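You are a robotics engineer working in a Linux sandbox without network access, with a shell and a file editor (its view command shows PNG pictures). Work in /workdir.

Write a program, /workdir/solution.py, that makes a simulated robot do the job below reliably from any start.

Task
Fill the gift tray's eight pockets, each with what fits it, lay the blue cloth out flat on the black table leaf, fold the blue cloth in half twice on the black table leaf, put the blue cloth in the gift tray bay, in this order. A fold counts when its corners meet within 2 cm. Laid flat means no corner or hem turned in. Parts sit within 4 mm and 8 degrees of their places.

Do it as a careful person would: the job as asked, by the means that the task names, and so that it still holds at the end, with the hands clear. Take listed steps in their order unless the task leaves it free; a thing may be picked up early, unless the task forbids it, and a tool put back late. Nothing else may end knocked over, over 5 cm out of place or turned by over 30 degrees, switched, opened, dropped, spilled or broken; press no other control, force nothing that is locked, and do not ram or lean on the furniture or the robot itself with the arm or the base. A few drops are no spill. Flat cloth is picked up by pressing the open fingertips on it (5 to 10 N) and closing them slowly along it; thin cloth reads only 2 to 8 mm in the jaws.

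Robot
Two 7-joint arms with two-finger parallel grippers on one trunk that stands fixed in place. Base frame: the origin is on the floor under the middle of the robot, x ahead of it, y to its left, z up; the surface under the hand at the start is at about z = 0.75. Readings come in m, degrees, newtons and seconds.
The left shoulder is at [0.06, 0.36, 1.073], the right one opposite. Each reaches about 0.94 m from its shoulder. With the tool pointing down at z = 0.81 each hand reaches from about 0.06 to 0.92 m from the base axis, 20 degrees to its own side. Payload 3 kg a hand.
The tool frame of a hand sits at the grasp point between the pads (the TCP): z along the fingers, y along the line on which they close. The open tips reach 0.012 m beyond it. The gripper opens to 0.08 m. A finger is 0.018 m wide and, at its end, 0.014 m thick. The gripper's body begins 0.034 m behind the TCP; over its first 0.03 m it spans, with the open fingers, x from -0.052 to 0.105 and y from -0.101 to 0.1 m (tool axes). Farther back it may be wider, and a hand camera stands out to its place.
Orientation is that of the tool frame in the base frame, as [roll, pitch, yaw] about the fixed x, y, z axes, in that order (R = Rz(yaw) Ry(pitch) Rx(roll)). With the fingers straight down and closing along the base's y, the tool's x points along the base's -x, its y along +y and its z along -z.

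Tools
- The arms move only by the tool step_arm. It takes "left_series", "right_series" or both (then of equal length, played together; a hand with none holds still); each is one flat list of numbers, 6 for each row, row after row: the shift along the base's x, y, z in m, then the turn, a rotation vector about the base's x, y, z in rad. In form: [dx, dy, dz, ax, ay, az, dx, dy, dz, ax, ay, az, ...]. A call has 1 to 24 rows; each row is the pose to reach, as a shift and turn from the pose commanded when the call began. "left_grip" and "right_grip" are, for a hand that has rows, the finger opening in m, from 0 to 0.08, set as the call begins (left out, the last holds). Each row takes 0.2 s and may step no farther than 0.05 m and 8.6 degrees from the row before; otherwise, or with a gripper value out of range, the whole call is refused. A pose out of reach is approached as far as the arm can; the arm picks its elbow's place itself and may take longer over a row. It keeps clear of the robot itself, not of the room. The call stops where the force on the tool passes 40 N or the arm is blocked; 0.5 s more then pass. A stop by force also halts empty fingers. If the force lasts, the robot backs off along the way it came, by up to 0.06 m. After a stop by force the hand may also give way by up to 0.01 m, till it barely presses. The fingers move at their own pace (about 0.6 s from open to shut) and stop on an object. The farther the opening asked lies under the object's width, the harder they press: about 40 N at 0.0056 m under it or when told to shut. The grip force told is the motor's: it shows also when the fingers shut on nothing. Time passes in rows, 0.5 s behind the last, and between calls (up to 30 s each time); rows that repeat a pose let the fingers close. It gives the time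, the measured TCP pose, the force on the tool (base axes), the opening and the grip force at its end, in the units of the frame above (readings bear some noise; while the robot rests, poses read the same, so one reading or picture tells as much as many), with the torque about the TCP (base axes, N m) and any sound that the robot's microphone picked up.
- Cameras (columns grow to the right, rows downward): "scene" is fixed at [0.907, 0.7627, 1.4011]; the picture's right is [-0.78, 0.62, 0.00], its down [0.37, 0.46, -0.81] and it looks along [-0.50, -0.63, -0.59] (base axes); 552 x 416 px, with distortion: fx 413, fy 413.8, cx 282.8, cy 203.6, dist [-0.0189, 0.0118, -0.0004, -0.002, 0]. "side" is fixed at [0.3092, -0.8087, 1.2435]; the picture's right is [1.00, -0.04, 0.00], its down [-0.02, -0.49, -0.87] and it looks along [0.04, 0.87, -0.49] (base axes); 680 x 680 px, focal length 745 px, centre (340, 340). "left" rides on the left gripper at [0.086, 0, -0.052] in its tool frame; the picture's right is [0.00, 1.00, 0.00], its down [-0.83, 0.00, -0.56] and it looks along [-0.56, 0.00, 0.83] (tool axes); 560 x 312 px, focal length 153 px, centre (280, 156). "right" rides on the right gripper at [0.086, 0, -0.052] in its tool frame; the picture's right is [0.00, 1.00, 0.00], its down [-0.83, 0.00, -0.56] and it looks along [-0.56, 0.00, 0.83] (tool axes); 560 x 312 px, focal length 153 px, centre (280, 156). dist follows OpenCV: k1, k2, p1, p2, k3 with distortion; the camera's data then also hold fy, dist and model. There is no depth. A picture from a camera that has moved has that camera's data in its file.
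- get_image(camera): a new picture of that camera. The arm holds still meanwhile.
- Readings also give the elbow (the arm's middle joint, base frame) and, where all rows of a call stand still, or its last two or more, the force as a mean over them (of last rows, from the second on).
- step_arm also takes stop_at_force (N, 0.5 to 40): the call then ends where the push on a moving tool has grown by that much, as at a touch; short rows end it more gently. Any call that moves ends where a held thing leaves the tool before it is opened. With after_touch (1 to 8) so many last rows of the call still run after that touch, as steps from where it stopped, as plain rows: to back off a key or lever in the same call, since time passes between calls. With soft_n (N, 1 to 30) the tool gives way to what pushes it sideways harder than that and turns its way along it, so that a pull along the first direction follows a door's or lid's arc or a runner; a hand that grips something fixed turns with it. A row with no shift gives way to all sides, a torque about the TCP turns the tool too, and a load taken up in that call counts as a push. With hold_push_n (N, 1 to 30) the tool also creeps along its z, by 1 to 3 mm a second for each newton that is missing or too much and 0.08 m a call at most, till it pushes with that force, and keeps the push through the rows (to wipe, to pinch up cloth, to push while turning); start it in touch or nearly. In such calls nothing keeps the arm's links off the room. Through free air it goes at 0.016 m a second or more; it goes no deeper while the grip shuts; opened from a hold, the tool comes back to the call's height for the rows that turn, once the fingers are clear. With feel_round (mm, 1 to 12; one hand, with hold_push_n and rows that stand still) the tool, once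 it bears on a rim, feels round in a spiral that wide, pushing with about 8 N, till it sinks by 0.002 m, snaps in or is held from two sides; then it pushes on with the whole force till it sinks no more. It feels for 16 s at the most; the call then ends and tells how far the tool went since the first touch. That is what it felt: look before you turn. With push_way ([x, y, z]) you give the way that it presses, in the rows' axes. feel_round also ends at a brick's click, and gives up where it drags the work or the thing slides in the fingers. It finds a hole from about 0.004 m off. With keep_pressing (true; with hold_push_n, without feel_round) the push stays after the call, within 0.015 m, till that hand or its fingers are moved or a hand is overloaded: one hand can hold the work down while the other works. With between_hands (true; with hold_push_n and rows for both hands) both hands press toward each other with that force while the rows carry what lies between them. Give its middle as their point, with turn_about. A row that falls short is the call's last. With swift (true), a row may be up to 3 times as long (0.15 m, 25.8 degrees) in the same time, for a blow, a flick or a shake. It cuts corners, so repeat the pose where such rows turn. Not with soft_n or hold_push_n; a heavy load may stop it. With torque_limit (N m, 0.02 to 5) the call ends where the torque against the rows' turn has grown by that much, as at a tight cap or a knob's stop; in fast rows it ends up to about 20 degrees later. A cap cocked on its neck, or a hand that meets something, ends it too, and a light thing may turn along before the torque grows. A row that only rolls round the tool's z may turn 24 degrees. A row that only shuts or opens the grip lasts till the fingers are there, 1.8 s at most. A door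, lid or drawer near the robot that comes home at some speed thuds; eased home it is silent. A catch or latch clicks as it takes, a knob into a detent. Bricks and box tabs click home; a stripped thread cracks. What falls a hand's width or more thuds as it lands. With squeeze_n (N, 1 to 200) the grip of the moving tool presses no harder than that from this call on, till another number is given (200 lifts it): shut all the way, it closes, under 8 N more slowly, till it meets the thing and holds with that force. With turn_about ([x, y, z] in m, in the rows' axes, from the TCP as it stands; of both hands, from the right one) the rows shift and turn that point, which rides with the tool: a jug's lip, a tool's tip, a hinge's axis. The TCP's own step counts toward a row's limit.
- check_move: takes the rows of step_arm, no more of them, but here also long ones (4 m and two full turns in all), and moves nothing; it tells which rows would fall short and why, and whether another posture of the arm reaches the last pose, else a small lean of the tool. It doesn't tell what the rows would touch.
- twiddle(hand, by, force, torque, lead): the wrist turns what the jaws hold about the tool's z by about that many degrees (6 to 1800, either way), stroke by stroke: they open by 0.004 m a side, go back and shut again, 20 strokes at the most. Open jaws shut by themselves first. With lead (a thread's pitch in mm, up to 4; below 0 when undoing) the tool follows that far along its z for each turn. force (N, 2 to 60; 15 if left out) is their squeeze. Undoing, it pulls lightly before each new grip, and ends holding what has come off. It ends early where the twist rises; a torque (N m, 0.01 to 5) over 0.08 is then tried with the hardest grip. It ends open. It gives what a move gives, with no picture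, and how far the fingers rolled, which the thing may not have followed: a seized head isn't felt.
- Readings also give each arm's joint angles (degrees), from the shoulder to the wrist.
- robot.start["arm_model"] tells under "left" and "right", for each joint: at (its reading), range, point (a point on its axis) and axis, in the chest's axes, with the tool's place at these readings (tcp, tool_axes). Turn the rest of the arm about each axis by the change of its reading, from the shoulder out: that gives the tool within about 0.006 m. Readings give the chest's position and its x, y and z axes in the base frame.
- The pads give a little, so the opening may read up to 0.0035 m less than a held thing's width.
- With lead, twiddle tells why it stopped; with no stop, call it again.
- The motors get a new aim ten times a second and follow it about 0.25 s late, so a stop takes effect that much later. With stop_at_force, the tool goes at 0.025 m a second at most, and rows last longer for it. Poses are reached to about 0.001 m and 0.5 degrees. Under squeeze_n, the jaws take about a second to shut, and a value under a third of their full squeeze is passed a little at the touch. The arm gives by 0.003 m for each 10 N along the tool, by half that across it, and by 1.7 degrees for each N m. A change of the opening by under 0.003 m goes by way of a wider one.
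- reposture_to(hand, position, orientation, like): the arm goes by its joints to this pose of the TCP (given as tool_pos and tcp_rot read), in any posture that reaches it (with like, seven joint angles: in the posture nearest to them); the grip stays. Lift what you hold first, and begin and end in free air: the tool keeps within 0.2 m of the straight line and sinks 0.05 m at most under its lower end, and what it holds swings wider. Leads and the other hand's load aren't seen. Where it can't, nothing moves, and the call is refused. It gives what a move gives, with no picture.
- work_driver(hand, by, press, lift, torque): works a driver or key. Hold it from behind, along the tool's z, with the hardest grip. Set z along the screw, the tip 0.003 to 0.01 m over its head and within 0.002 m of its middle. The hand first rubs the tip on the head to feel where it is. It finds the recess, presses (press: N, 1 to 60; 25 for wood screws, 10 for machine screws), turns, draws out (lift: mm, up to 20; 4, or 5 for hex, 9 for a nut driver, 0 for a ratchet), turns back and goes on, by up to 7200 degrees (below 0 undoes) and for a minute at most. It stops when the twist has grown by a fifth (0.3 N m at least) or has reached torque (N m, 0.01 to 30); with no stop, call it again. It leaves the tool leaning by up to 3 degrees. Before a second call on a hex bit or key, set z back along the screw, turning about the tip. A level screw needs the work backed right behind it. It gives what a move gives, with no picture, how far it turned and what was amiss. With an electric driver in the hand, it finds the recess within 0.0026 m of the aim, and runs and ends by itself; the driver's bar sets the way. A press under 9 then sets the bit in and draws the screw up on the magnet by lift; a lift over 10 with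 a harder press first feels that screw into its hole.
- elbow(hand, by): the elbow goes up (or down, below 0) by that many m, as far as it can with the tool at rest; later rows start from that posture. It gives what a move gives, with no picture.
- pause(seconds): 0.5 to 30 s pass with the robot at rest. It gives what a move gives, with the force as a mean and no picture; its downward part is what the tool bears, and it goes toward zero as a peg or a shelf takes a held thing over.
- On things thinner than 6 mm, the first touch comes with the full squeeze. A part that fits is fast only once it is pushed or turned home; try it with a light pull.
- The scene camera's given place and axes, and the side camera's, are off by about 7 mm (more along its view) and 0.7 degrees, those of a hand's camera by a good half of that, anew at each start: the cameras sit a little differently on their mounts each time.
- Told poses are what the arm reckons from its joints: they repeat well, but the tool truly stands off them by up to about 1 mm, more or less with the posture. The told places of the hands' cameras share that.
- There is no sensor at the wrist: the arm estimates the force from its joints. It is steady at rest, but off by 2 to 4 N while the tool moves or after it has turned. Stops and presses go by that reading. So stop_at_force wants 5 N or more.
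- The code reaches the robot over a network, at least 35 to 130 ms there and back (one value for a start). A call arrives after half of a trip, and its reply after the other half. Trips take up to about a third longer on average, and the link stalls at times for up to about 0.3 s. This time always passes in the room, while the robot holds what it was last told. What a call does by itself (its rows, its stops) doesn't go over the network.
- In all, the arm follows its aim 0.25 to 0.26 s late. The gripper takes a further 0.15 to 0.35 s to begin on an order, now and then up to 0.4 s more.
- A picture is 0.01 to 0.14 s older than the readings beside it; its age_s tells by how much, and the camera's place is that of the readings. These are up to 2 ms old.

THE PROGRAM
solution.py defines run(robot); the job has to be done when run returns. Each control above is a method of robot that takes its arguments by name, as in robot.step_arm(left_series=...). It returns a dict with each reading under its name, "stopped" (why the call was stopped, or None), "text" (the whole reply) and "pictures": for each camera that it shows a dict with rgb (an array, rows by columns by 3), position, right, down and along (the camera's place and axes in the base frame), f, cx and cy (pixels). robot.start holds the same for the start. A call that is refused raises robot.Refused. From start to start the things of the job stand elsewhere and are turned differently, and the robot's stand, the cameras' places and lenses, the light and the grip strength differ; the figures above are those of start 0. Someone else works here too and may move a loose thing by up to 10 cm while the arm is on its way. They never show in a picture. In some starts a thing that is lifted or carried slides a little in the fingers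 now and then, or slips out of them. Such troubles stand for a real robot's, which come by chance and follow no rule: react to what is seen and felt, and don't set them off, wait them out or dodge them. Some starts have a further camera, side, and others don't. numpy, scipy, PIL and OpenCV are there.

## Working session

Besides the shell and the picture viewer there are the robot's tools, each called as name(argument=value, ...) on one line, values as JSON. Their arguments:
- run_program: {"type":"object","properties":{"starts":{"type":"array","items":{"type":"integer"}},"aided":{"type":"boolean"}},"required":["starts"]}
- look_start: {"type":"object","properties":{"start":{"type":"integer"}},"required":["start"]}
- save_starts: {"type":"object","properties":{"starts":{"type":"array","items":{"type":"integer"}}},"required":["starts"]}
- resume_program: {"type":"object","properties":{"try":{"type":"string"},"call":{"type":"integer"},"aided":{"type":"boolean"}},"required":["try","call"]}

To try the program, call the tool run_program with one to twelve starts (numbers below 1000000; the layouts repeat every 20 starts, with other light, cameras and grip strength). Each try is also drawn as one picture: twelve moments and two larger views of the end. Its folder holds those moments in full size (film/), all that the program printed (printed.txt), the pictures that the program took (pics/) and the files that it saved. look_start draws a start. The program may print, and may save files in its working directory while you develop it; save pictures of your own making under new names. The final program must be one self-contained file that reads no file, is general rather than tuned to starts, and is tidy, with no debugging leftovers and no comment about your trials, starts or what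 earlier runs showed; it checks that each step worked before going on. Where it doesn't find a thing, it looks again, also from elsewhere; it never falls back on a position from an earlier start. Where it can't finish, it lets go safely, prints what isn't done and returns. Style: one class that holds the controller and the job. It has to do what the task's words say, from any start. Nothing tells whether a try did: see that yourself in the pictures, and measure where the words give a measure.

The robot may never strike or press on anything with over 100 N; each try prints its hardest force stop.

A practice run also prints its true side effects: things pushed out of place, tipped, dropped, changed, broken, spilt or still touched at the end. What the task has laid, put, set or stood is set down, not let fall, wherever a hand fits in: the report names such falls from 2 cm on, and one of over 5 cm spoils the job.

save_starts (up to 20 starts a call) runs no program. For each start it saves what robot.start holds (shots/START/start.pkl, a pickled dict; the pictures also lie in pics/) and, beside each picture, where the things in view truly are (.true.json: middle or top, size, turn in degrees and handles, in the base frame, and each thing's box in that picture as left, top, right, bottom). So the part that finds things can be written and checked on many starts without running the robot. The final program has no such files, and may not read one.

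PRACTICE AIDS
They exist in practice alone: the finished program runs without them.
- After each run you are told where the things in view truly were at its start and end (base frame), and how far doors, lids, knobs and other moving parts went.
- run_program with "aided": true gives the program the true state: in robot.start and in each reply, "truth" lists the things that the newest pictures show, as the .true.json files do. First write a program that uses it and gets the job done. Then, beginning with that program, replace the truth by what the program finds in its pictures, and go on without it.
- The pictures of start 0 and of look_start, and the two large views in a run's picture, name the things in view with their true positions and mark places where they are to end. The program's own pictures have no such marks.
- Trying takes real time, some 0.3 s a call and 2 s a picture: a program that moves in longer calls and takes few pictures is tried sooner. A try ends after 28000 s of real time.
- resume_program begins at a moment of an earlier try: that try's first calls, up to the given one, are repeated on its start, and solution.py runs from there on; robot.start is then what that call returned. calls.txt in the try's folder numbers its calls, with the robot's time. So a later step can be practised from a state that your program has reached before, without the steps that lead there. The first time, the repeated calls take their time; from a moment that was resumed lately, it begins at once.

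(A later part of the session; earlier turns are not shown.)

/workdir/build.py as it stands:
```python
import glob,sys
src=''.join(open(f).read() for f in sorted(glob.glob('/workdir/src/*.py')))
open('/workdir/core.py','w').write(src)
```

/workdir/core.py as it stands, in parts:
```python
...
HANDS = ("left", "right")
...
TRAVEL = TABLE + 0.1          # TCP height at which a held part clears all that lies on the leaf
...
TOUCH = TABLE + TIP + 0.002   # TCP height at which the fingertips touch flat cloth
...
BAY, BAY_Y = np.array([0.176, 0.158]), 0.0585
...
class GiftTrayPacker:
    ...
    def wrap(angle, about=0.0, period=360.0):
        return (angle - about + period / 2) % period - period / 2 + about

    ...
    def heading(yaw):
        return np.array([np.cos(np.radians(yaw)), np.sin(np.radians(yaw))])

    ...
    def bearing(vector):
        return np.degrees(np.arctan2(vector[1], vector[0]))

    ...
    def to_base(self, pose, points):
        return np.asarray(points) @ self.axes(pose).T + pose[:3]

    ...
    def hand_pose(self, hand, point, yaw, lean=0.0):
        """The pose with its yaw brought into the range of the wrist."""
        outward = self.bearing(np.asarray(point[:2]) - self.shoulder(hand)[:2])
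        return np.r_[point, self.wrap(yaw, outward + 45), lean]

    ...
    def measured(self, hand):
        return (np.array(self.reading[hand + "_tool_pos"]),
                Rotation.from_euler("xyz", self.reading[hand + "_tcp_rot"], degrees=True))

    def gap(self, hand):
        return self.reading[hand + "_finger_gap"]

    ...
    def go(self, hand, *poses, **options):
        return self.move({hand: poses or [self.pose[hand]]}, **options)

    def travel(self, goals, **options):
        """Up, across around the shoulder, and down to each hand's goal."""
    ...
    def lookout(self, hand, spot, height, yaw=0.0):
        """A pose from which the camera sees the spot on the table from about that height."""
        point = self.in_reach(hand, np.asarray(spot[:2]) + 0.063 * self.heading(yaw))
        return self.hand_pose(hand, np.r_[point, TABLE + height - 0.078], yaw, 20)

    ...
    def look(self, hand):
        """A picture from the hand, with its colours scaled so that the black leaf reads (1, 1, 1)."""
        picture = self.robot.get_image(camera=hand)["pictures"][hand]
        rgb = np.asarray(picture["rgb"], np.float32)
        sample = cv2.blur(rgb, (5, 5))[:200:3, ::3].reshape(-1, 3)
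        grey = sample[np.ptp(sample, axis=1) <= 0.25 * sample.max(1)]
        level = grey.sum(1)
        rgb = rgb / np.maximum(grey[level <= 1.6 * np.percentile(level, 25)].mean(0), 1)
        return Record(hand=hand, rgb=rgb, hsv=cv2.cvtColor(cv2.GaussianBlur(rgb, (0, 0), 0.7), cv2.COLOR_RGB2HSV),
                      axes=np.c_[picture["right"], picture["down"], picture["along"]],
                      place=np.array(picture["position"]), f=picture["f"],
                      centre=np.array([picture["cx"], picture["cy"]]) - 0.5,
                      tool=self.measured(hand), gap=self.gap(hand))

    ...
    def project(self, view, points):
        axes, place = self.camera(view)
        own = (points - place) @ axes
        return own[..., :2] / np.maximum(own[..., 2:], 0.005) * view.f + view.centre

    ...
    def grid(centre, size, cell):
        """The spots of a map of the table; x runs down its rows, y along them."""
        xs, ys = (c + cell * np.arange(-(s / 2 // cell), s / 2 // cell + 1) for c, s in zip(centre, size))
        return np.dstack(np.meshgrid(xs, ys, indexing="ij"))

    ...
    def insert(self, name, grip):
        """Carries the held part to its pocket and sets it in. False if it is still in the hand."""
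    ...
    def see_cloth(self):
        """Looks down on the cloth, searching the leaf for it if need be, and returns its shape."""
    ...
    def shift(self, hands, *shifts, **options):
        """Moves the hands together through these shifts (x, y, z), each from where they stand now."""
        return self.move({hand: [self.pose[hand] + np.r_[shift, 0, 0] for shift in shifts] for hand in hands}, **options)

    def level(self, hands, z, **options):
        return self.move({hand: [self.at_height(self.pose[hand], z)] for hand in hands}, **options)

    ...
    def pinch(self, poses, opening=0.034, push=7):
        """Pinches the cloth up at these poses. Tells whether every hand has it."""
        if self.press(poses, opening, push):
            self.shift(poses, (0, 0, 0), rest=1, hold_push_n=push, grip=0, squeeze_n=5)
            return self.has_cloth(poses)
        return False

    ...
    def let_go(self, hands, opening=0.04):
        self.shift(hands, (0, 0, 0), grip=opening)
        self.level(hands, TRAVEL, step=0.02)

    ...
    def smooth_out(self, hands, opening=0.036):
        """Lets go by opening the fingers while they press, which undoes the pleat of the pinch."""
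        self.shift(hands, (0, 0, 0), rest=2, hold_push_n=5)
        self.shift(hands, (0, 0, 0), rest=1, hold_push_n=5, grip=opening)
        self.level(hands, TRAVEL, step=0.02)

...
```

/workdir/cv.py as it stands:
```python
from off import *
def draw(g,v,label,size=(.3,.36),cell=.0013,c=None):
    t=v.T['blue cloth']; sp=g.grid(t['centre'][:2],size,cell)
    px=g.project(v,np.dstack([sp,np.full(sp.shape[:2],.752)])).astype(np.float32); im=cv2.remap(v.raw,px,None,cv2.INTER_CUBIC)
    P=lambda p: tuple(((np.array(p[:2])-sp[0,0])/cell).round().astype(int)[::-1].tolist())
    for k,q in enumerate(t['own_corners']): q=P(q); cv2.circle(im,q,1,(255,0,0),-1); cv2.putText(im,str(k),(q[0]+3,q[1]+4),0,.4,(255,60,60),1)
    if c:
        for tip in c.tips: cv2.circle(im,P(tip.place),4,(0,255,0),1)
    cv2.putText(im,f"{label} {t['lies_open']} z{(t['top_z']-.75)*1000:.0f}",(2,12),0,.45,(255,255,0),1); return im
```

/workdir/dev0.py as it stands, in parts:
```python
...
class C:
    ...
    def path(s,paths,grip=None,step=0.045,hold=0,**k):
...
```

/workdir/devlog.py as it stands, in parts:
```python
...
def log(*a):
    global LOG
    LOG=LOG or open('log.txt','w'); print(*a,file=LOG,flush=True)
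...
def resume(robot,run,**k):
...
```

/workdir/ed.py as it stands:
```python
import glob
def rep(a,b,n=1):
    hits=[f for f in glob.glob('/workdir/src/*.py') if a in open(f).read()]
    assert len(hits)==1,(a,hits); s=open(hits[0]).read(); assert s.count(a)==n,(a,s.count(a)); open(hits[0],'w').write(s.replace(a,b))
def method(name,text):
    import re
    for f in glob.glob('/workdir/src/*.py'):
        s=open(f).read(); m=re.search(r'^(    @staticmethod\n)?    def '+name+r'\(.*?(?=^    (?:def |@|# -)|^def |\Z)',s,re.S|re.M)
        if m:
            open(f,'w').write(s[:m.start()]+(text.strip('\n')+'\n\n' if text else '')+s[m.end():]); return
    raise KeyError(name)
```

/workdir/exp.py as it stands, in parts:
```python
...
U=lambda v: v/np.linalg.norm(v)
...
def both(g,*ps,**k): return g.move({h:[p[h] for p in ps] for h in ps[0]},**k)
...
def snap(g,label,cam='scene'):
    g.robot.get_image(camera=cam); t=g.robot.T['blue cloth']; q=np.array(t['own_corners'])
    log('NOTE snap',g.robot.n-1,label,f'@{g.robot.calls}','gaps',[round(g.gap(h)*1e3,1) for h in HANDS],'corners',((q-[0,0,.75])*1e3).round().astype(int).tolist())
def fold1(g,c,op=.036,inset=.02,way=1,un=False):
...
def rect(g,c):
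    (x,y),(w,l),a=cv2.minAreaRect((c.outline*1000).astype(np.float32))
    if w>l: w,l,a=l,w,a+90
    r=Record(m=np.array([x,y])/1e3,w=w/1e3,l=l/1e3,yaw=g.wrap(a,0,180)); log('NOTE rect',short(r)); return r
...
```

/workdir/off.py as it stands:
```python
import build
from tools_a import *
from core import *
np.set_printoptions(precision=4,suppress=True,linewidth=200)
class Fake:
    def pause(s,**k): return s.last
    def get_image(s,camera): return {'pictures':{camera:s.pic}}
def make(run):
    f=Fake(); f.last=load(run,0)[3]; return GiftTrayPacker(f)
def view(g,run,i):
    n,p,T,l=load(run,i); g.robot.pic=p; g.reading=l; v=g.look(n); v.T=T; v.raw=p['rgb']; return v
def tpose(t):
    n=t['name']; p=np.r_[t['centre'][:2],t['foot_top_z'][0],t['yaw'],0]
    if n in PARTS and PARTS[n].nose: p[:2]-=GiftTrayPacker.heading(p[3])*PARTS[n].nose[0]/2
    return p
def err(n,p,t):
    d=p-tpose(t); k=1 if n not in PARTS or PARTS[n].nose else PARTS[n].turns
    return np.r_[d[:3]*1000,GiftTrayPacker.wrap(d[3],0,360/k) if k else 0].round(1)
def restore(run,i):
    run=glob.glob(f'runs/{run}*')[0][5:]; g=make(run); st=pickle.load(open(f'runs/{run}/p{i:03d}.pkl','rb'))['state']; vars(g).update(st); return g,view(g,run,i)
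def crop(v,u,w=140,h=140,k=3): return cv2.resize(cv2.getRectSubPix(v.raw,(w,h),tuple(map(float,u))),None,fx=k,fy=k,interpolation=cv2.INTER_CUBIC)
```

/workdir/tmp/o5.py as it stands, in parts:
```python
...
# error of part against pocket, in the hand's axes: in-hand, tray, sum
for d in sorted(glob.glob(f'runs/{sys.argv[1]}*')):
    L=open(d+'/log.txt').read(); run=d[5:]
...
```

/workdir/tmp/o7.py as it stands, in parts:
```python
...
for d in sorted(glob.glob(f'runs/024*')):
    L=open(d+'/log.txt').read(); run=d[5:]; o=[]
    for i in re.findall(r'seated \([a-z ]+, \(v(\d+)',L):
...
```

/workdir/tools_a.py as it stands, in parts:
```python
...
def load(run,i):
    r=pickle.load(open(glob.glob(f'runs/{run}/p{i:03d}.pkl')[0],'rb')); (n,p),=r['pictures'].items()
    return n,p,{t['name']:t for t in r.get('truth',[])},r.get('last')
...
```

resume_program(try="028_start32", call=336, aided=true)

```text
start 32: the program ran to its end; ended at 631 s after 30 calls; force stops 0; side effects: none; picture: runs/029_start32/film.png
truly, at the start (base frame, m): gift tray middle [0.501, -0.36, 0.758], turned 4.0 degrees; cleaner bottle middle [0.574, 0.398, 0.763], turned -68.0 degrees; mini driver middle [0.422, 0.249, 0.758], turned 171.0 degrees; lens brush middle [0.559, 0.121, 0.759], turned 51.0 degrees; gel pot middle [0.525, 0.209, 0.761], turned -134.0 degrees; pad pot middle [0.589, 0.215, 0.76], turned 103.0 degrees; screw vial middle [0.674, 0.18, 0.763], turned -15.0 degrees; hook box middle [0.663, 0.254, 0.759], turned 111.0 degrees; wax cube middle [0.402, 0.418, 0.761], turned 31.0 degrees; blue cloth middle [0.502, -0.055, 0.764], its own corners [[0.474, 0.041, 0.751], [0.483, -0.073, 0.752], [0.484, -0.156, 0.751], [0.592, 0.008, 0.751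]], 34% lying open; black table leaf top [0.518, 0.0, 0.75], turned -90.0 degrees; gift tray bay top [0.497, -0.301, 0.753], turned 4.0 degrees; box near end wall middle [0.746, 0.166, 0.806], turned to 3.0 degrees (shut 0.0, open 90.0); box near end wall middle [0.745, 0.164, 0.803], turned to 0.0 degrees (shut 0.0, open 90.0); corner tab middle [0.741, 0.119, 0.807], turned to 5.0 degrees (shut 0.0, open 90.0); corner tab middle [0.754, 0.212, 0.805], turned to 0.0 degrees (shut 0.0, open 90.0)
truly, at the end (base frame, m): gift tray middle [0.501, -0.365, 0.758], turned 2.0 degrees; cleaner bottle middle [0.467, -0.442, 0.767], turned 2.0 degrees; mini driver middle [0.429, -0.404, 0.766], turned -179.0 degrees; lens brush middle [0.553, -0.4, 0.763], turned 2.0 degrees; gel pot middle [0.566, -0.443, 0.765], turned -57.0 degrees; pad pot middle [0.528, -0.48, 0.764], turned 91.0 degrees; screw vial middle [0.572, -0.484, 0.767], turned -27.0 degrees; hook box middle [0.442, -0.483, 0.763], turned 2.0 degrees; wax cube middle [0.487, -0.482, 0.765], turned 2.0 degrees; blue cloth middle [0.489, 0.022, 0.756], its own corners [[0.434, -0.033, 0.751], [0.419, -0.024, 0.752], [0.422, -0.028, 0.751], [0.461, -0.035, 0.75]], 26% lying open; black table leaf top [0.518, 0.0, 0.75], turned -90.0 degrees; gift tray bay top [0.499, -0.306, 0.753], turned 2.0 degrees; corner tab middle [0.741, 0.119, 0.807], turned to 5.0 degrees (shut 0.0, open 90.0); corner tab middle [0.741, 0.116, 0.804], turned to 0.0 degrees (shut 0.0, open 90.0); box near end wall middle [0.746, 0.166, 0.806], turned to 3.0 degrees (shut 0.0, open 90.0); corner tab middle [0.754, 0.212, 0.805], turned to 0.0 degrees (shut 0.0, open 90.0)
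truly, parts that move: box near end wall turns from 0 (shut) to 90 (open) degrees: 3 at the start, 3 to 3 on the way, 3 at the end; box near end wall turns from 0 (shut) to 90 (open) degrees: 0 at the start, 0 to 0 on the way, 0 at the end; corner tab turns from 0 (shut) to 90 (open) degrees: 5 at the start, 0 to 5 on the way, 0 at the end; corner tab turns from 0 (shut) to 90 (open) degrees: 0 at the start, 0 to 0 on the way, 0 at the end; box near end wall turns from 0 (shut) to 90 (open) degrees: 3 at the start, 3 to 3 on the way, 3 at the end; left temple arm turns from 85 (shut) to 0 (open) degrees: -0 at the start, -0 to -0 on the way, -0 at the end
```

```bash
cd /workdir && cat > cs.py <<'EOF'
import sys
from cv import *
d=sorted(glob.glob('runs/*'))[-1] if sys.argv[1]=='l' else glob.glob(f'runs/{sys.argv[1]}*')[0]
ims=[]; L=open(d+'/log.txt').read().split('\n')
S=[l for l in L if l.startswith(('SEE','NOTE snap'))]; S=eval('S['+sys.argv[2]+']') if len(sys.argv)>2 else S
for l in L:
    if l in S and l[0]=='S':
        print(l[4:]); i=int(l.split()[1]); g,v=restore(d[5:],i); k=.6 if v.T['blue cloth']['lies_open']<.3 else 1
        ims.append(cv2.resize(draw(g,v,' '.join(l.split()[1:3]),(.3*k,.36*k),.0013*k),(277,231)))
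    elif l in S:
        print(l[5:]); i=int(l.split()[2]); n,p,T,_=load(d[5:],i); c=np.array(T['blue cloth']['centre']); u=project(p,c)
        k=p['f']/((c-p['position'])@p['along'])*.3
        im=cv2.resize(cv2.getRectSubPix(p['rgb'],(int(k*1.2),int(k)),tuple(map(float,u))) if n in('scene','side') else p['rgb'][:,93:467],(277,231),interpolation=cv2.INTER_CUBIC)
        cv2.putText(im,' '.join(l.split()[2:4]),(2,12),0,.45,(255,255,0),1); ims.append(im)
    elif l.startswith(('NOTE','Trace','  File','Runtime','Refused')) and not l.startswith('NOTE snap') or 'Error' in l: print(l[:200])
if ims: grid(ims,min(6,len(ims)))
EOF
python3 cs.py l
```

```text
0 0 @4 0.97 1.061 top 8 sides [244 236 245 243] diag [344 340] z [1 3 1 1] tips 1:0.0 2:0.9 3:0.8 0:0.0
NOTE pinch True 0.0022 0.0022
snap 1 hang1 @10 gaps [2.0, 2.2] corners [[397, 142, 27], [398, -98, 29], [408, -104, 31], [405, 140, 28]]
2 f1 @16 0.5 0.553 top 12 sides [242   8 244   7] diag [246 240] z [1 3 1 1] tips 1:1.9 -:0.0 -:0.0 0:0.0
snap 3 f1 @17 gaps [20.0, 79.4] corners [[429, 143, 1], [425, -99, 3], [432, -103, 1], [436, 141, 1]]
NOTE rect {m=[0.4868, 0.0154], w=0.1276, l=0.258, yaw=-0.9581}
NOTE pinch True 0.0056
snap 4 hang2 @23 gaps [20.0, 2.9] corners [[442, -28, 23], [425, -69, 46], [432, -59, 34], [463, -34, 13]]
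snap 5 laid2 @25 gaps [20.0, 3.1] corners [[434, -31, 1], [421, -20, 3], [424, -25, 1], [461, -32, 0]]
6 f2 @29 0.26 0.28 top 25 sides [18  5 40 27] diag [13 43] z [1 2 1 0] tips 1:1.7 -:4.2 -:1.8 -:3.3 -:0.5
snap 7 f2 @30 gaps [20.0, 79.8] corners [[434, -33, 1], [419, -24, 2], [422, -28, 1], [461, -35, 0]]
NOTE rect {m=[0.487, 0.0166], w=0.1331, l=0.1355, yaw=-4.46}
```

View /workdir/tmp/a.png

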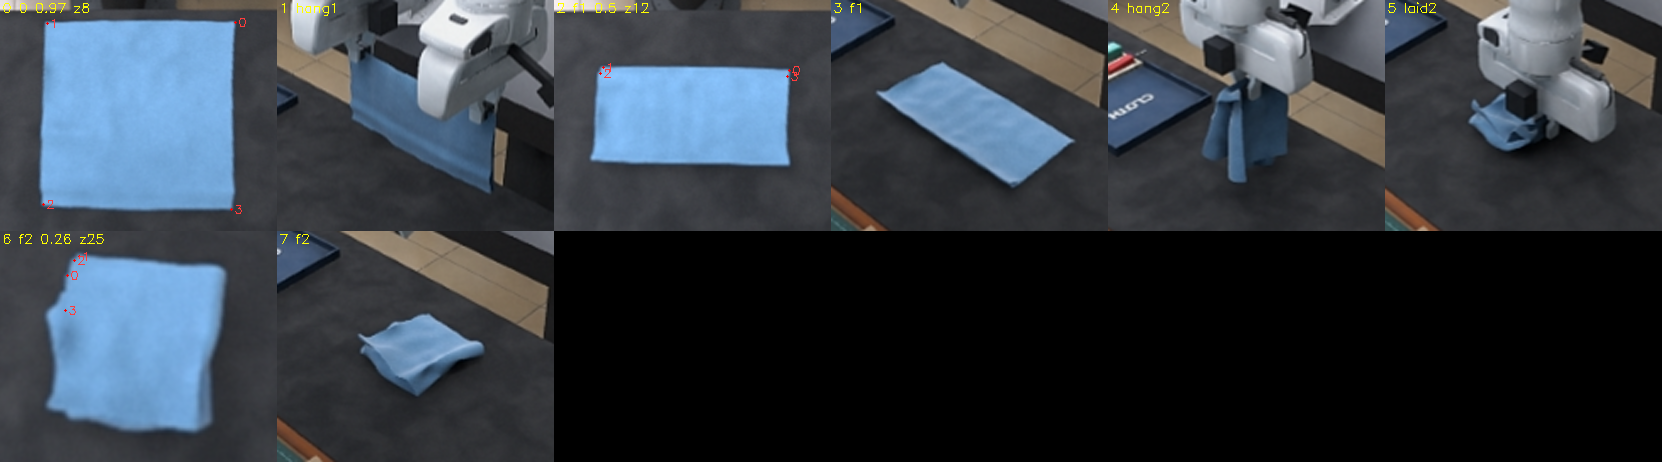

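```bash
cd /workdir && cat >> exp.py <<'EOF'
def duo(g,m,z,th,d,lean):
    e=g.heading(th)
    return {'right':np.r_[m-e*d/2,z,th,-lean],'left':np.r_[m+e*d/2,z,th-180,-lean]}
EOF
cat > solution.py <<'EOF'
import sys; sys.path.insert(0,'/workdir')
from exp import *
def run(robot):
    g=resume(robot,'022'); m=np.array([.5,.02])
    for th in (90,70,50):
      for lean in (0,10,15,20):
        g.travel(duo(g,m,.86,th,.22,lean),grip=.06); last=None
        for d in np.arange(.18,.05,-.01):
            try: ok=both(g,duo(g,m,.86,th,d,lean),step=.01)
            except Exception as e: log('NOTE',e); break
            if not ok: break
            last=d
        log('NOTE',th,lean,last,np.linalg.norm(g.measured('left')[0]-g.measured('right')[0]).round(4),g.reading['stopped'],g.reading['left_force'],g.reading['right_force'])
EOF
```

```text
(no output)
```

resume_program(try="029_start32", call=353, aided=true)

```text
start 32: the program ran to its end; ended at 747 s after 158 calls; force stops 1, the hardest at 48 N; side effects: none; picture: runs/030_start32/film.png
truly, at the start (base frame, m): gift tray middle [0.501, -0.36, 0.758], turned 4.0 degrees; cleaner bottle middle [0.574, 0.398, 0.763], turned -68.0 degrees; mini driver middle [0.422, 0.249, 0.758], turned 171.0 degrees; lens brush middle [0.559, 0.121, 0.759], turned 51.0 degrees; gel pot middle [0.525, 0.209, 0.761], turned -134.0 degrees; pad pot middle [0.589, 0.215, 0.76], turned 103.0 degrees; screw vial middle [0.674, 0.18, 0.763], turned -15.0 degrees; hook box middle [0.663, 0.254, 0.759], turned 111.0 degrees; wax cube middle [0.402, 0.418, 0.761], turned 31.0 degrees; blue cloth middle [0.502, -0.055, 0.764], its own corners [[0.474, 0.041, 0.751], [0.483, -0.073, 0.752], [0.484, -0.156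, 0.751], [0.592, 0.008, 0.751]], 34% lying open; black table leaf top [0.518, 0.0, 0.75], turned -90.0 degrees; gift tray bay top [0.497, -0.301, 0.753], turned 4.0 degrees; box near end wall middle [0.746, 0.166, 0.806], turned to 3.0 degrees (shut 0.0, open 90.0); box near end wall middle [0.745, 0.164, 0.803], turned to 0.0 degrees (shut 0.0, open 90.0); corner tab middle [0.741, 0.119, 0.807], turned to 5.0 degrees (shut 0.0, open 90.0); corner tab middle [0.754, 0.212, 0.805], turned to 0.0 degrees (shut 0.0, open 90.0)
truly, at the end (base frame, m): gift tray middle [0.501, -0.365, 0.758], turned 2.0 degrees; cleaner bottle middle [0.467, -0.442, 0.767], turned 2.0 degrees; mini driver middle [0.429, -0.404, 0.766], turned -179.0 degrees; lens brush middle [0.553, -0.4, 0.763], turned 2.0 degrees; gel pot middle [0.566, -0.443, 0.765], turned -57.0 degrees; pad pot middle [0.528, -0.48, 0.764], turned 91.0 degrees; screw vial middle [0.572, -0.484, 0.767], turned -27.0 degrees; hook box middle [0.442, -0.483, 0.763], turned 2.0 degrees; wax cube middle [0.487, -0.482, 0.765], turned 2.0 degrees; blue cloth middle [0.487, 0.017, 0.752], its own corners [[0.429, 0.143, 0.751], [0.425, -0.099, 0.753], [0.432, -0.103, 0.751], [0.436, 0.141, 0.751]], 50% lying open; black table leaf top [0.518, 0.0, 0.75], turned -90.0 degrees; gift tray bay top [0.499, -0.306, 0.753], turned 2.0 degrees; corner tab middle [0.741, 0.116, 0.804], turned to 0.0 degrees (shut 0.0, open 90.0); corner tab middle [0.741, 0.119, 0.807], turned to 5.0 degrees (shut 0.0, open 90.0); box near end wall middle [0.746, 0.166, 0.806], turned to 3.0 degrees (shut 0.0, open 90.0); corner tab middle [0.754, 0.212, 0.805], turned to 0.0 degrees (shut 0.0, open 90.0)
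truly, parts that move: box near end wall turns from 0 (shut) to 90 (open) degrees: 3 at the start, 3 to 3 on the way, 3 at the end; box near end wall turns from 0 (shut) to 90 (open) degrees: 0 at the start, 0 to 0 on the way, 0 at the end; corner tab turns from 0 (shut) to 90 (open) degrees: 5 at the start, 0 to 5 on the way, 0 at the end; corner tab turns from 0 (shut) to 90 (open) degrees: 0 at the start, 0 to 0 on the way, 0 at the end; box near end wall turns from 0 (shut) to 90 (open) degrees: 3 at the start, 3 to 3 on the way, 3 at the end; left temple arm turns from 85 (shut) to 0 (open) degrees: -0 at the start, -0 to -0 on the way, -0 at the end
```

```bash
cd /workdir && python3 cs.py l
```

```text
NOTE 90 0 0.09999999999999992 0.1022 None [-2.3, 14.9, 0.8] [0.5, -19.2, -0.7]
NOTE 90 10 0.0799999999999999 0.0831 None [-0.2, 23.1, -4.3] [-1.9, -26.1, 4.1]
NOTE 90 15 0.0699999999999999 0.0727 None [-3.8, 26.8, -2.2] [1.3, -29.6, 1.3]
NOTE 90 20 0.05999999999999989 0.067 None [-2.9, 10.0, -2.9] [0.3, -12.0, 2.3]
NOTE 70 0 0.09999999999999992 0.1026 None [3.1, 13.3, -4.4] [-6.9, -15.9, 2.8]
NOTE 70 10 0.0799999999999999 0.0833 None [6.4, 22.6, -4.3] [-8.5, -24.1, 4.4]
NOTE 70 15 0.0699999999999999 0.0728 None [6.0, 25.2, -3.7] [-8.9, -25.1, 4.4]
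NOTE 70 20 0.05999999999999989 0.0653 None [-0.4, 8.1, -2.5] [-2.5, -10.5, 2.9]
NOTE 50 0 0.09999999999999992 0.1024 None [7.4, 12.0, -5.8] [-11.3, -15.0, 4.9]
NOTE 50 10 0.0699999999999999 0.082 stopped in row 2 (right hand): the force on the tool passed its limit at 48 N (the readings are from after the stop) (hand on the other arm); the commanded pose is 
NOTE 50 15 0.0699999999999999 0.0748 None [11.8, 19.4, -4.8] [-15.2, -20.6, 4.8]
NOTE 50 20 0.05999999999999989 0.0669 None [1.5, 7.4, -3.4] [-3.4, -7.8, 1.1]
```

```bash
cd /workdir && cat >> exp.py <<'EOF'
def hanglay(g,P,n,hang,s0=-.07,s1=.05,lab='hang',op=.02):
    W=lambda s,z:{h:np.r_[P[h][:2]+n*s,z,P[h][3:]] for h in P}
    ok=both(g,W(0,TOUCH+.03),W(s0*.3,TOUCH+.09),W(s0,TOUCH+hang+.03),step=.015,rest=3); snap(g,lab)
    ok2=both(g,W(s0,TOUCH+hang+.008),W(s1-.02,TOUCH+.018),W(s1,TOUCH+.012),W(s1,TOUCH+.005),step=.015); log('NOTE',ok,ok2)
    g.let_go(list(P),op)
def fold1x(g,c,op=.036,inset=.02,way=1):
    q=c.Q[np.argsort(c.Q[:,0])]; a,b=q[:2].mean(0),q[2:].mean(0); e=U(b-a); n=np.array([-e[1],e[0]])*way
    P={'right':g.hand_pose('right',np.r_[a+e*inset,TOUCH],g.bearing(e)),'left':g.hand_pose('left',np.r_[b-e*inset,TOUCH],g.bearing(e))}
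    ok=g.pinch(P,op); log('NOTE pinch',ok,g.gap('left'),g.gap('right')); assert ok
    hanglay(g,P,n,.107,lab='hang1')
def fold2d(g,c,op=.066,f=9,way=1,lean=15,d=.092,sq=30):
    r=rect(g,c); th=g.wrap(r.yaw,90,180); n=g.heading(th-90)*way
    g.travel(duo(g,r.m,TRAVEL,th,.22,lean),grip=op); both(g,duo(g,r.m,TRAVEL,th,d,lean),step=.01)
    P=duo(g,r.m,TOUCH,th,d,lean)
    ok=g.pinch(P,op,f); log('NOTE pinch',ok,g.gap('left'),g.gap('right')); assert ok
    g.shift(HANDS,(0,0,0),grip=0,squeeze_n=sq); snap(g,'pinch2')
    hanglay(g,P,n,.092,-.06,.045,lab='hang2',op=.025)
EOF
cat > solution.py <<'EOF'
import sys; sys.path.insert(0,'/workdir')
from exp import *
def run(robot):
    g=resume(robot,'022'); c=g.see_cloth('0')
    fold1x(g,c); c=g.see_cloth('f1')
    fold2d(g,c); c=g.see_cloth('f2'); snap(g,'f2'); rect(g,c)
EOF
```

```text
(no output)
```

resume_program(try="028_start32", call=336, aided=true)

```text
start 32: the program ran to its end; ended at 648 s after 34 calls; force stops 0; side effects: none; picture: runs/031_start32/film.png
truly, at the start (base frame, m): gift tray middle [0.501, -0.36, 0.758], turned 4.0 degrees; cleaner bottle middle [0.574, 0.398, 0.763], turned -68.0 degrees; mini driver middle [0.422, 0.249, 0.758], turned 171.0 degrees; lens brush middle [0.559, 0.121, 0.759], turned 51.0 degrees; gel pot middle [0.525, 0.209, 0.761], turned -134.0 degrees; pad pot middle [0.589, 0.215, 0.76], turned 103.0 degrees; screw vial middle [0.674, 0.18, 0.763], turned -15.0 degrees; hook box middle [0.663, 0.254, 0.759], turned 111.0 degrees; wax cube middle [0.402, 0.418, 0.761], turned 31.0 degrees; blue cloth middle [0.502, -0.055, 0.764], its own corners [[0.474, 0.041, 0.751], [0.483, -0.073, 0.752], [0.484, -0.156, 0.751], [0.592, 0.008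, 0.751]], 34% lying open; black table leaf top [0.518, 0.0, 0.75], turned -90.0 degrees; gift tray bay top [0.497, -0.301, 0.753], turned 4.0 degrees; box near end wall middle [0.746, 0.166, 0.806], turned to 3.0 degrees (shut 0.0, open 90.0); box near end wall middle [0.745, 0.164, 0.803], turned to 0.0 degrees (shut 0.0, open 90.0); corner tab middle [0.741, 0.119, 0.807], turned to 5.0 degrees (shut 0.0, open 90.0); corner tab middle [0.754, 0.212, 0.805], turned to 0.0 degrees (shut 0.0, open 90.0)
truly, at the end (base frame, m): gift tray middle [0.501, -0.365, 0.758], turned 2.0 degrees; cleaner bottle middle [0.467, -0.442, 0.767], turned 2.0 degrees; mini driver middle [0.429, -0.404, 0.766], turned -179.0 degrees; lens brush middle [0.553, -0.4, 0.763], turned 2.0 degrees; gel pot middle [0.566, -0.443, 0.765], turned -57.0 degrees; pad pot middle [0.528, -0.48, 0.764], turned 91.0 degrees; screw vial middle [0.572, -0.484, 0.767], turned -27.0 degrees; hook box middle [0.442, -0.483, 0.763], turned 2.0 degrees; wax cube middle [0.487, -0.482, 0.765], turned 2.0 degrees; blue cloth middle [0.508, 0.019, 0.758], its own corners [[0.436, -0.04, 0.751], [0.445, -0.045, 0.753], [0.497, -0.036, 0.751], [0.49, -0.02, 0.75]], 24% lying open; black table leaf top [0.518, 0.0, 0.75], turned -90.0 degrees; gift tray bay top [0.499, -0.306, 0.753], turned 2.0 degrees; corner tab middle [0.741, 0.119, 0.807], turned to 5.0 degrees (shut 0.0, open 90.0); corner tab middle [0.741, 0.116, 0.804], turned to 0.0 degrees (shut 0.0, open 90.0); box near end wall middle [0.746, 0.166, 0.806], turned to 3.0 degrees (shut 0.0, open 90.0); corner tab middle [0.754, 0.212, 0.805], turned to 0.0 degrees (shut 0.0, open 90.0)
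truly, parts that move: box near end wall turns from 0 (shut) to 90 (open) degrees: 3 at the start, 3 to 3 on the way, 3 at the end; box near end wall turns from 0 (shut) to 90 (open) degrees: 0 at the start, 0 to 0 on the way, 0 at the end; corner tab turns from 0 (shut) to 90 (open) degrees: 5 at the start, 0 to 5 on the way, 0 at the end; corner tab turns from 0 (shut) to 90 (open) degrees: 0 at the start, 0 to 0 on the way, 0 at the end; box near end wall turns from 0 (shut) to 90 (open) degrees: 3 at the start, 3 to 3 on the way, 3 at the end; left temple arm turns from 85 (shut) to 0 (open) degrees: -0 at the start, -0 to -0 on the way, -0 at the end
```

```bash
cd /workdir && python3 cs.py l
```

```text
0 0 @4 0.97 1.06 top 8 sides [244 236 245 243] diag [344 340] z [1 3 1 1] tips 1:0.1 2:0.9 3:0.7 0:0.0
NOTE pinch True 0.002 0.0022
snap 1 hang1 @10 gaps [1.9, 2.2] corners [[362, -41, 26], [368, -63, 28], [603, -57, 22], [604, -48, 21]]
NOTE True True
2 f1 @17 0.49 0.541 top 18 sides [  7 239   8 246] diag [244 241] z [1 4 3 1] tips 1:1.1 2:0.8 -:0.0 -:0.3
NOTE rect {m=[0.4888, 0.0167], w=0.1287, l=0.2548, yaw=89.24}
NOTE pinch True 0.0043 0.0041
snap 3 pinch2 @25 gaps [2.8, 3.4] corners [[394, -36, 1], [406, -42, 4], [581, -44, 2], [583, -36, 1]]
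snap 4 hang2 @27 gaps [2.8, 3.4] corners [[410, -31, 19], [410, -36, 35], [455, -34, 25], [454, -29, 22]]
NOTE True True
5 f2 @33 0.24 0.273 top 35 sides [10 53 17 58] diag [61 52] z [1 3 1 0] tips 0:5.1 -:0.4 -:4.1 -:0.2
snap 6 f2 @34 gaps [24.8, 80.0] corners [[436, -40, 1], [445, -45, 3], [497, -36, 1], [490, -20, 0]]
NOTE rect {m=[0.496, 0.0158], w=0.1269, l=0.1327, yaw=-89.36}
```

View /workdir/tmp/a.png

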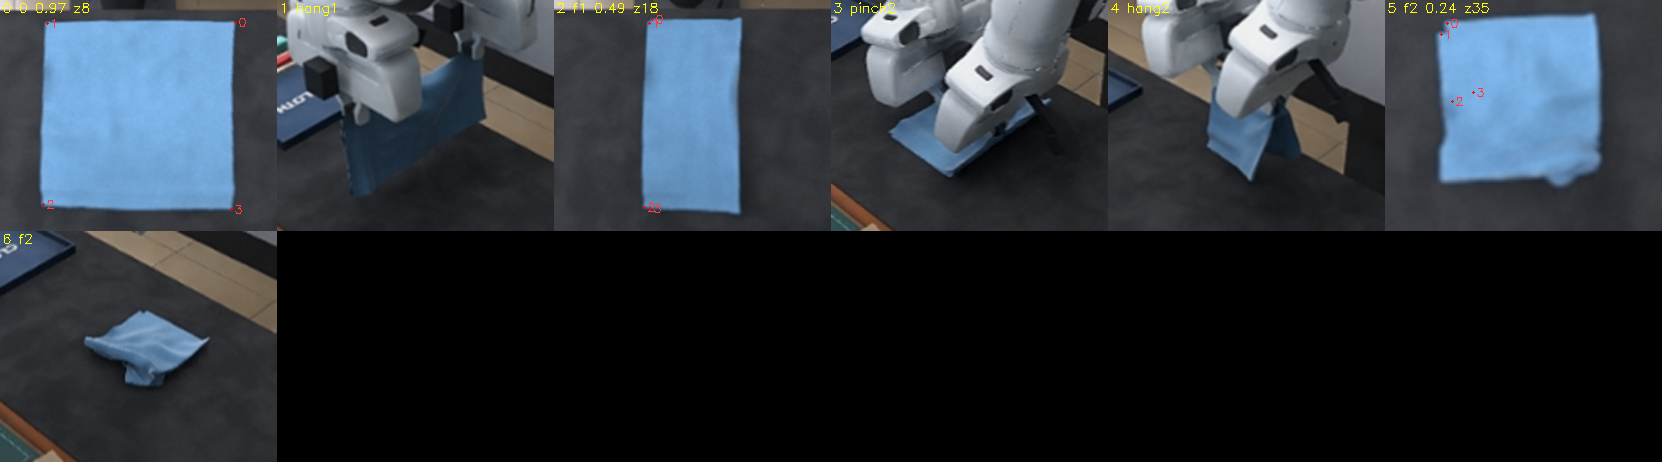

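```bash
cd /workdir && cat >> exp.py <<'EOF'
def hanglay(g,P,n,hang,s1=.05,drag=.05,lab='hang',op=.02,z1=.005):
    W=lambda s,z:{h:np.r_[P[h][:2]+n*s,z,P[h][3:]] for h in P}
    s0=s1-hang-drag
    ok=both(g,W(0,TOUCH+.03),W(s0*.3,TOUCH+.09),W(s0,TOUCH+hang+.02),step=.015,rest=2); snap(g,lab)
    ok2=both(g,*[W(s0+hang*np.sin(a)+drag*a/np.pi*2,TOUCH+z1+(hang-z1)*np.cos(a)) for a in np.radians(np.arange(0,91,10))],step=.02); log('NOTE',ok,ok2); snap(g,'laid')
    g.let_go(list(P),op)
def fold2d(g,c,op=.066,f=9,way=1,lean=15,d=.092,sq=30):
    r=rect(g,c); th=g.wrap(r.yaw,90,180); n=g.heading(th-90)*way
    g.travel(duo(g,r.m,TRAVEL,th,.22,lean),grip=op); both(g,duo(g,r.m,TRAVEL,th,d,lean),step=.01)
    P=duo(g,r.m,TOUCH,th,d,lean)
    ok=g.pinch(P,op,f); log('NOTE pinch',ok,g.gap('left'),g.gap('right')); assert ok
    g.shift(HANDS,(0,0,0),grip=0,squeeze_n=sq)
    hanglay(g,P,n,.092,lab='hang2',op=.025)
EOF
cat > solution.py <<'EOF'
import sys; sys.path.insert(0,'/workdir')
from exp import *
def run(robot):
    g=resume(robot,'022'); c=g.see_cloth('f1')
    fold2d(g,c); c=g.see_cloth('f2'); snap(g,'f2'); rect(g,c)
EOF
```

```text
(no output)
```

resume_program(try="031_start32", call=353, aided=true)

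```text
start 32: the program ran to its end; ended at 655 s after 21 calls; force stops 0; side effects: none; picture: runs/032_start32/film.png
truly, at the start (base frame, m): gift tray middle [0.501, -0.36, 0.758], turned 4.0 degrees; cleaner bottle middle [0.574, 0.398, 0.763], turned -68.0 degrees; mini driver middle [0.422, 0.249, 0.758], turned 171.0 degrees; lens brush middle [0.559, 0.121, 0.759], turned 51.0 degrees; gel pot middle [0.525, 0.209, 0.761], turned -134.0 degrees; pad pot middle [0.589, 0.215, 0.76], turned 103.0 degrees; screw vial middle [0.674, 0.18, 0.763], turned -15.0 degrees; hook box middle [0.663, 0.254, 0.759], turned 111.0 degrees; wax cube middle [0.402, 0.418, 0.761], turned 31.0 degrees; blue cloth middle [0.502, -0.055, 0.764], its own corners [[0.474, 0.041, 0.751], [0.483, -0.073, 0.752], [0.484, -0.156, 0.751], [0.592, 0.008, 0.751]], 34% lying open; black table leaf top [0.518, 0.0, 0.75], turned -90.0 degrees; gift tray bay top [0.497, -0.301, 0.753], turned 4.0 degrees; box near end wall middle [0.746, 0.166, 0.806], turned to 3.0 degrees (shut 0.0, open 90.0); box near end wall middle [0.745, 0.164, 0.803], turned to 0.0 degrees (shut 0.0, open 90.0); corner tab middle [0.741, 0.119, 0.807], turned to 5.0 degrees (shut 0.0, open 90.0); corner tab middle [0.754, 0.212, 0.805], turned to 0.0 degrees (shut 0.0, open 90.0)
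truly, at the end (base frame, m): gift tray middle [0.501, -0.365, 0.758], turned 2.0 degrees; cleaner bottle middle [0.467, -0.442, 0.767], turned 2.0 degrees; mini driver middle [0.429, -0.404, 0.766], turned -179.0 degrees; lens brush middle [0.553, -0.4, 0.763], turned 2.0 degrees; gel pot middle [0.566, -0.443, 0.765], turned -57.0 degrees; pad pot middle [0.528, -0.48, 0.764], turned 91.0 degrees; screw vial middle [0.572, -0.484, 0.767], turned -27.0 degrees; hook box middle [0.442, -0.483, 0.763], turned 2.0 degrees; wax cube middle [0.487, -0.482, 0.765], turned 2.0 degrees; blue cloth middle [0.506, 0.02, 0.757], its own corners [[0.44, -0.038, 0.751], [0.447, -0.042, 0.753], [0.465, -0.037, 0.751], [0.46, -0.03, 0.751]], 23% lying open; black table leaf top [0.518, 0.0, 0.75], turned -90.0 degrees; gift tray bay top [0.499, -0.306, 0.753], turned 2.0 degrees; corner tab middle [0.741, 0.119, 0.807], turned to 5.0 degrees (shut 0.0, open 90.0); corner tab middle [0.741, 0.116, 0.804], turned to 0.0 degrees (shut 0.0, open 90.0); box near end wall middle [0.746, 0.166, 0.806], turned to 3.0 degrees (shut 0.0, open 90.0); corner tab middle [0.754, 0.212, 0.805], turned to 0.0 degrees (shut 0.0, open 90.0)
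truly, parts that move: box near end wall turns from 0 (shut) to 90 (open) degrees: 3 at the start, 3 to 3 on the way, 3 at the end; box near end wall turns from 0 (shut) to 90 (open) degrees: 0 at the start, 0 to 0 on the way, 0 at the end; corner tab turns from 0 (shut) to 90 (open) degrees: 5 at the start, 0 to 5 on the way, 0 at the end; corner tab turns from 0 (shut) to 90 (open) degrees: 0 at the start, 0 to 0 on the way, 0 at the end; box near end wall turns from 0 (shut) to 90 (open) degrees: 3 at the start, 3 to 3 on the way, 3 at the end; left temple arm turns from 85 (shut) to 0 (open) degrees: -0 at the start, -0 to -0 on the way, -0 at the end
```

```bash
cd /workdir && python3 cs.py l
```

```text
0 f1 @4 0.49 0.543 top 18 sides [  7 239   8 246] diag [244 241] z [1 4 3 1] tips 0:0.9 2:0.4 -:0.0 -:0.3
NOTE rect {m=[0.488, 0.0172], w=0.1296, l=0.255, yaw=89.49}
NOTE pinch True 0.0028 0.0115
snap 1 hang2 @13 gaps [2.5, 3.4] corners [[374, -20, 12], [375, -26, 24], [421, -34, 16], [420, -28, 13]]
NOTE True True
snap 2 laid @15 gaps [2.5, 3.4] corners [[445, -39, 1], [459, -46, 3], [465, -36, 1], [460, -30, 1]]
3 f2 @20 0.23 0.257 top 33 sides [ 8 19  9 22] diag [25 18] z [1 3 1 1] tips 0:2.0 -:0.4 -:0.3 -:0.8
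snap 4 f2 @21 gaps [24.5, 80.0] corners [[440, -38, 1], [447, -42, 3], [465, -37, 1], [460, -30, 1]]
NOTE rect {m=[0.4961, 0.0181], w=0.1184, l=0.1328, yaw=0.8218}
```

View /workdir/tmp/a.png

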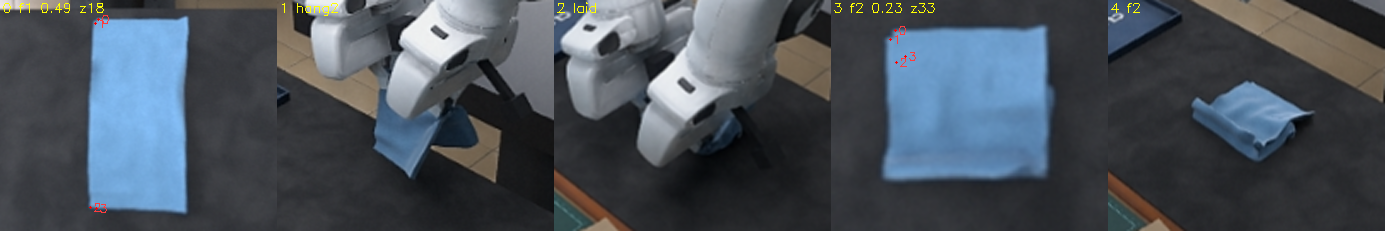

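```bash
cd /workdir && python3 - <<'EOF'
from ed import *
rep("grip=0, squeeze_n=5)","grip=0, squeeze_n=7.5)")
EOF
python3 build.py; cat >> exp.py <<'EOF'
def hanglay(g,P,n,hang,s1=.05,drag=.05,lab='hang',op=.02,z1=.012,zw=.005):
    W=lambda s,z:{h:np.r_[P[h][:2]+n*s,z,P[h][3:]] for h in P}
    s0=s1-hang-drag
    ok=both(g,W(0,TOUCH+.03),W(s0*.3,TOUCH+.09),W(s0,TOUCH+hang+.02),step=.015,rest=2); snap(g,lab)
    ok2=both(g,*[W(s0+hang*np.sin(a)+drag*a/np.pi*2,TOUCH+z1+(hang-z1)*np.cos(a)) for a in np.radians(np.arange(0,91,10))],step=.02); log('NOTE',ok,ok2); snap(g,'laid')
    g.shift(list(P),(0,0,0),grip=op)
    both(g,W(s1+op/2-.005,TOUCH+z1),W(s1+op*.8,TOUCH+zw+.003),W(s1+op*.95,TOUCH+zw),step=.008)
    g.shift(list(P),(0,0,0),rest=3,hold_push_n=5); g.level(list(P),TRAVEL,step=.02)
def fold1x(g,c,op=.036,inset=.02,way=1,off=.0035):
    q=c.Q[np.argsort(c.Q[:,0])]; a,b=q[:2].mean(0),q[2:].mean(0); e=U(b-a); n=np.array([-e[1],e[0]])*way
    P={'right':g.hand_pose('right',np.r_[a+e*inset-n*off,TOUCH],g.bearing(e)),'left':g.hand_pose('left',np.r_[b-e*inset-n*off,TOUCH],g.bearing(e))}
    ok=g.pinch(P,op); log('NOTE pinch',ok,g.gap('left'),g.gap('right')); assert ok
    hanglay(g,P,n,.11,lab='hang1',op=op,z1=.007,zw=.002)
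def fold2d(g,c,op=.066,f=7,way=1,lean=15,d=.092,sq=30,off=.008):
    r=rect(g,c); th=g.wrap(r.yaw,90,180); n=g.heading(th-90)*way; m=r.m-n*off
    g.travel(duo(g,m,TRAVEL,th,.22,lean),grip=op); both(g,duo(g,m,TRAVEL,th,d,lean),step=.01)
    P=duo(g,m,TOUCH,th,d,lean)
    ok=g.pinch(P,op,f); log('NOTE pinch',ok,g.gap('left'),g.gap('right')); assert ok
    g.shift(HANDS,(0,0,0),grip=0,squeeze_n=sq); snap(g,'pinch2')
    hanglay(g,P,n,.1,lab='hang2',op=op,z1=.014,zw=.008)
def carry9(g,c,across,op=.08,f=7,toward=0):
    r=rect(g,c); h='right'; yaw=g.wrap(r.yaw,across,90)
    corner=c.Q.mean(0); t=toward*np.sign((corner-r.m)@g.heading(yaw))
    P=g.hand_pose(h,np.r_[r.m+t*g.heading(yaw),TOUCH],yaw)
    ok=g.pinch({h:P},op,f); log('NOTE pinch',ok,g.gap(h)); g.go(h,grip=0,squeeze_n=30); snap(g,'pinch3')
    g.level([h],TOUCH+.07,step=.01,rest=2); snap(g,'up3')
    ty=g.wrap(g.tray[3],yaw,90); B=np.r_[g.to_base(g.tray,[0,BAY_Y,0])[:2]+t*g.heading(ty),TOUCH+.07,ty,0]
    g.go(h,B,step=.025); g.level([h],TOUCH+.012,step=.01); snap(g,'down3'); g.smooth_out([h],op); snap(g,'bay')
    g.travel({h:g.lookout(h,B,.22)}); snap(g,'bay','right')
EOF
cat > solution.py <<'EOF'
import sys; sys.path.insert(0,'/workdir')
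from exp import *
def run(robot):
    g=resume(robot,'022'); c=g.see_cloth('0')
    fold1x(g,c); c=g.see_cloth('f1')
    fold2d(g,c); c=g.see_cloth('f2'); snap(g,'f2')
    carry9(g,c,0,toward=.01)
EOF
```

```text
(no output)
```

resume_program(try="028_start32", call=336, aided=true)

```text
start 32: the program ran to its end; ended at 683 s after 60 calls; force stops 1, the hardest at 40 N; side effects: none; picture: runs/033_start32/film.png
truly, at the start (base frame, m): gift tray middle [0.501, -0.36, 0.758], turned 4.0 degrees; cleaner bottle middle [0.574, 0.398, 0.763], turned -68.0 degrees; mini driver middle [0.422, 0.249, 0.758], turned 171.0 degrees; lens brush middle [0.559, 0.121, 0.759], turned 51.0 degrees; gel pot middle [0.525, 0.209, 0.761], turned -134.0 degrees; pad pot middle [0.589, 0.215, 0.76], turned 103.0 degrees; screw vial middle [0.674, 0.18, 0.763], turned -15.0 degrees; hook box middle [0.663, 0.254, 0.759], turned 111.0 degrees; wax cube middle [0.402, 0.418, 0.761], turned 31.0 degrees; blue cloth middle [0.502, -0.055, 0.764], its own corners [[0.474, 0.041, 0.751], [0.483, -0.073, 0.752], [0.484, -0.156, 0.751], [0.592, 0.008, 0.751]], 34% lying open; black table leaf top [0.518, 0.0, 0.75], turned -90.0 degrees; gift tray bay top [0.497, -0.301, 0.753], turned 4.0 degrees; box near end wall middle [0.746, 0.166, 0.806], turned to 3.0 degrees (shut 0.0, open 90.0); box near end wall middle [0.745, 0.164, 0.803], turned to 0.0 degrees (shut 0.0, open 90.0); corner tab middle [0.741, 0.119, 0.807], turned to 5.0 degrees (shut 0.0, open 90.0); corner tab middle [0.754, 0.212, 0.805], turned to 0.0 degrees (shut 0.0, open 90.0)
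truly, at the end (base frame, m): gift tray middle [0.501, -0.365, 0.758], turned 2.0 degrees; cleaner bottle middle [0.467, -0.442, 0.767], turned 2.0 degrees; mini driver middle [0.429, -0.404, 0.766], turned -179.0 degrees; lens brush middle [0.553, -0.4, 0.763], turned 2.0 degrees; gel pot middle [0.566, -0.443, 0.765], turned -57.0 degrees; pad pot middle [0.528, -0.48, 0.764], turned 91.0 degrees; screw vial middle [0.572, -0.484, 0.767], turned -27.0 degrees; hook box middle [0.442, -0.483, 0.763], turned 2.0 degrees; wax cube middle [0.487, -0.482, 0.765], turned 2.0 degrees; blue cloth middle [0.502, -0.314, 0.765], its own corners [[0.434, -0.315, 0.778], [0.437, -0.312, 0.771], [0.459, -0.299, 0.783], [0.461, -0.254, 0.761]], 22% lying open; black table leaf top [0.518, 0.0, 0.75], turned -90.0 degrees; gift tray bay top [0.499, -0.306, 0.753], turned 2.0 degrees; left temple arm middle [0.75, -0.159, 0.779], turned to -0.0 degrees (shut 85.0, open 0.0); clear plastic bag middle [0.811, -0.387, 0.753], its own corners [[0.705, -0.352, 0.755], [0.714, -0.443, 0.751], [0.923, -0.422, 0.751], [0.914, -0.331, 0.755]], 100% lying open; clear plastic bag middle [0.813, -0.415, 0.758], its own corners [[0.703, -0.391, 0.759], [0.723, -0.481, 0.762], [0.927, -0.438, 0.753], [0.909, -0.348, 0.759]], 100% lying open; clear plastic bag middle [0.815, -0.414, 0.755], its own corners [[0.704, -0.408, 0.754], [0.738, -0.492, 0.764], [0.932, -0.418, 0.753], [0.9, -0.333, 0.759]], 100% lying open
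truly, parts that move: box near end wall turns from 0 (shut) to 90 (open) degrees: 3 at the start, 3 to 3 on the way, 3 at the end; box near end wall turns from 0 (shut) to 90 (open) degrees: 0 at the start, 0 to 0 on the way, 0 at the end; corner tab turns from 0 (shut) to 90 (open) degrees: 5 at the start, 0 to 5 on the way, 5 at the end; corner tab turns from 0 (shut) to 90 (open) degrees: 0 at the start, 0 to 0 on the way, 0 at the end; box near end wall turns from 0 (shut) to 90 (open) degrees: 3 at the start, 3 to 3 on the way, 3 at the end; left temple arm turns from 85 (shut) to 0 (open) degrees: -0 at the start, -0 to -0 on the way, -0 at the end
```

```bash
cd /workdir && python3 cs.py l 2:
```

```text
NOTE pinch True 0.0019 0.0022
NOTE False False
snap 2 laid @12 gaps [1.9, 2.2] corners [[359, -83, 4], [383, -117, 20], [596, -72, 1], [600, -66, 1]]
4 f1 @23 0.36 0.395 top 30 sides [  4 239  12 240] diag [243 236] z [1 1 1 0] tips -:0.0 -:1.7 -:2.4 -:0.0
NOTE rect {m=[0.4931, -0.0617], w=0.1078, l=0.2639, yaw=-75.85}
NOTE pinch True 0.0137 0.0023
snap 5 pinch2 @31 gaps [1.4, 2.0] corners [[380, -89, 1], [386, -93, 1], [591, -96, 1], [609, -69, 1]]
snap 6 hang2 @33 gaps [1.4, 2.0] corners [[377, -82, 5], [371, -104, 14], [397, -89, 17], [407, -64, 1]]
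NOTE True True
snap 7 laid @35 gaps [1.4, 2.0] corners [[420, -66, 2], [430, -83, 1], [449, -52, 10], [432, -6, 7]]
8 f2 @42 0.27 0.288 top 27 sides [15 28 55 66] diag [25 78] z [2 1 7 9] tips 0:8.7 -:4.9 -:1.5 -:2.1 3:5.8
snap 9 f2 @43 gaps [66.1, 79.7] corners [[427, -73, 2], [437, -84, 1], [447, -58, 7], [427, -7, 9]]
NOTE rect {m=[0.4934, -0.0467], w=0.1448, l=0.148, yaw=26.57}
NOTE pinch True 0.0146
snap 10 pinch3 @49 gaps [66.1, 4.7] corners [[441, -82, 22], [442, -69, 25], [460, -62, 31], [443, -38, 7]]
snap 11 up3 @51 gaps [66.1, 4.8] corners [[441, -85, 88], [442, -74, 88], [459, -63, 96], [449, -36, 44]]
snap 12 down3 @54 gaps [66.1, 4.8] corners [[436, -319, 29], [441, -306, 32], [461, -311, 38], [460, -276, 9]]
snap 13 bay @58 gaps [66.1, 79.8] corners [[434, -315, 28], [437, -312, 21], [459, -299, 33], [461, -254, 11]]
snap 14 bay @60 gaps [66.1, 79.8] corners [[434, -315, 28], [437, -312, 21], [459, -299, 33], [461, -254, 11]]
```

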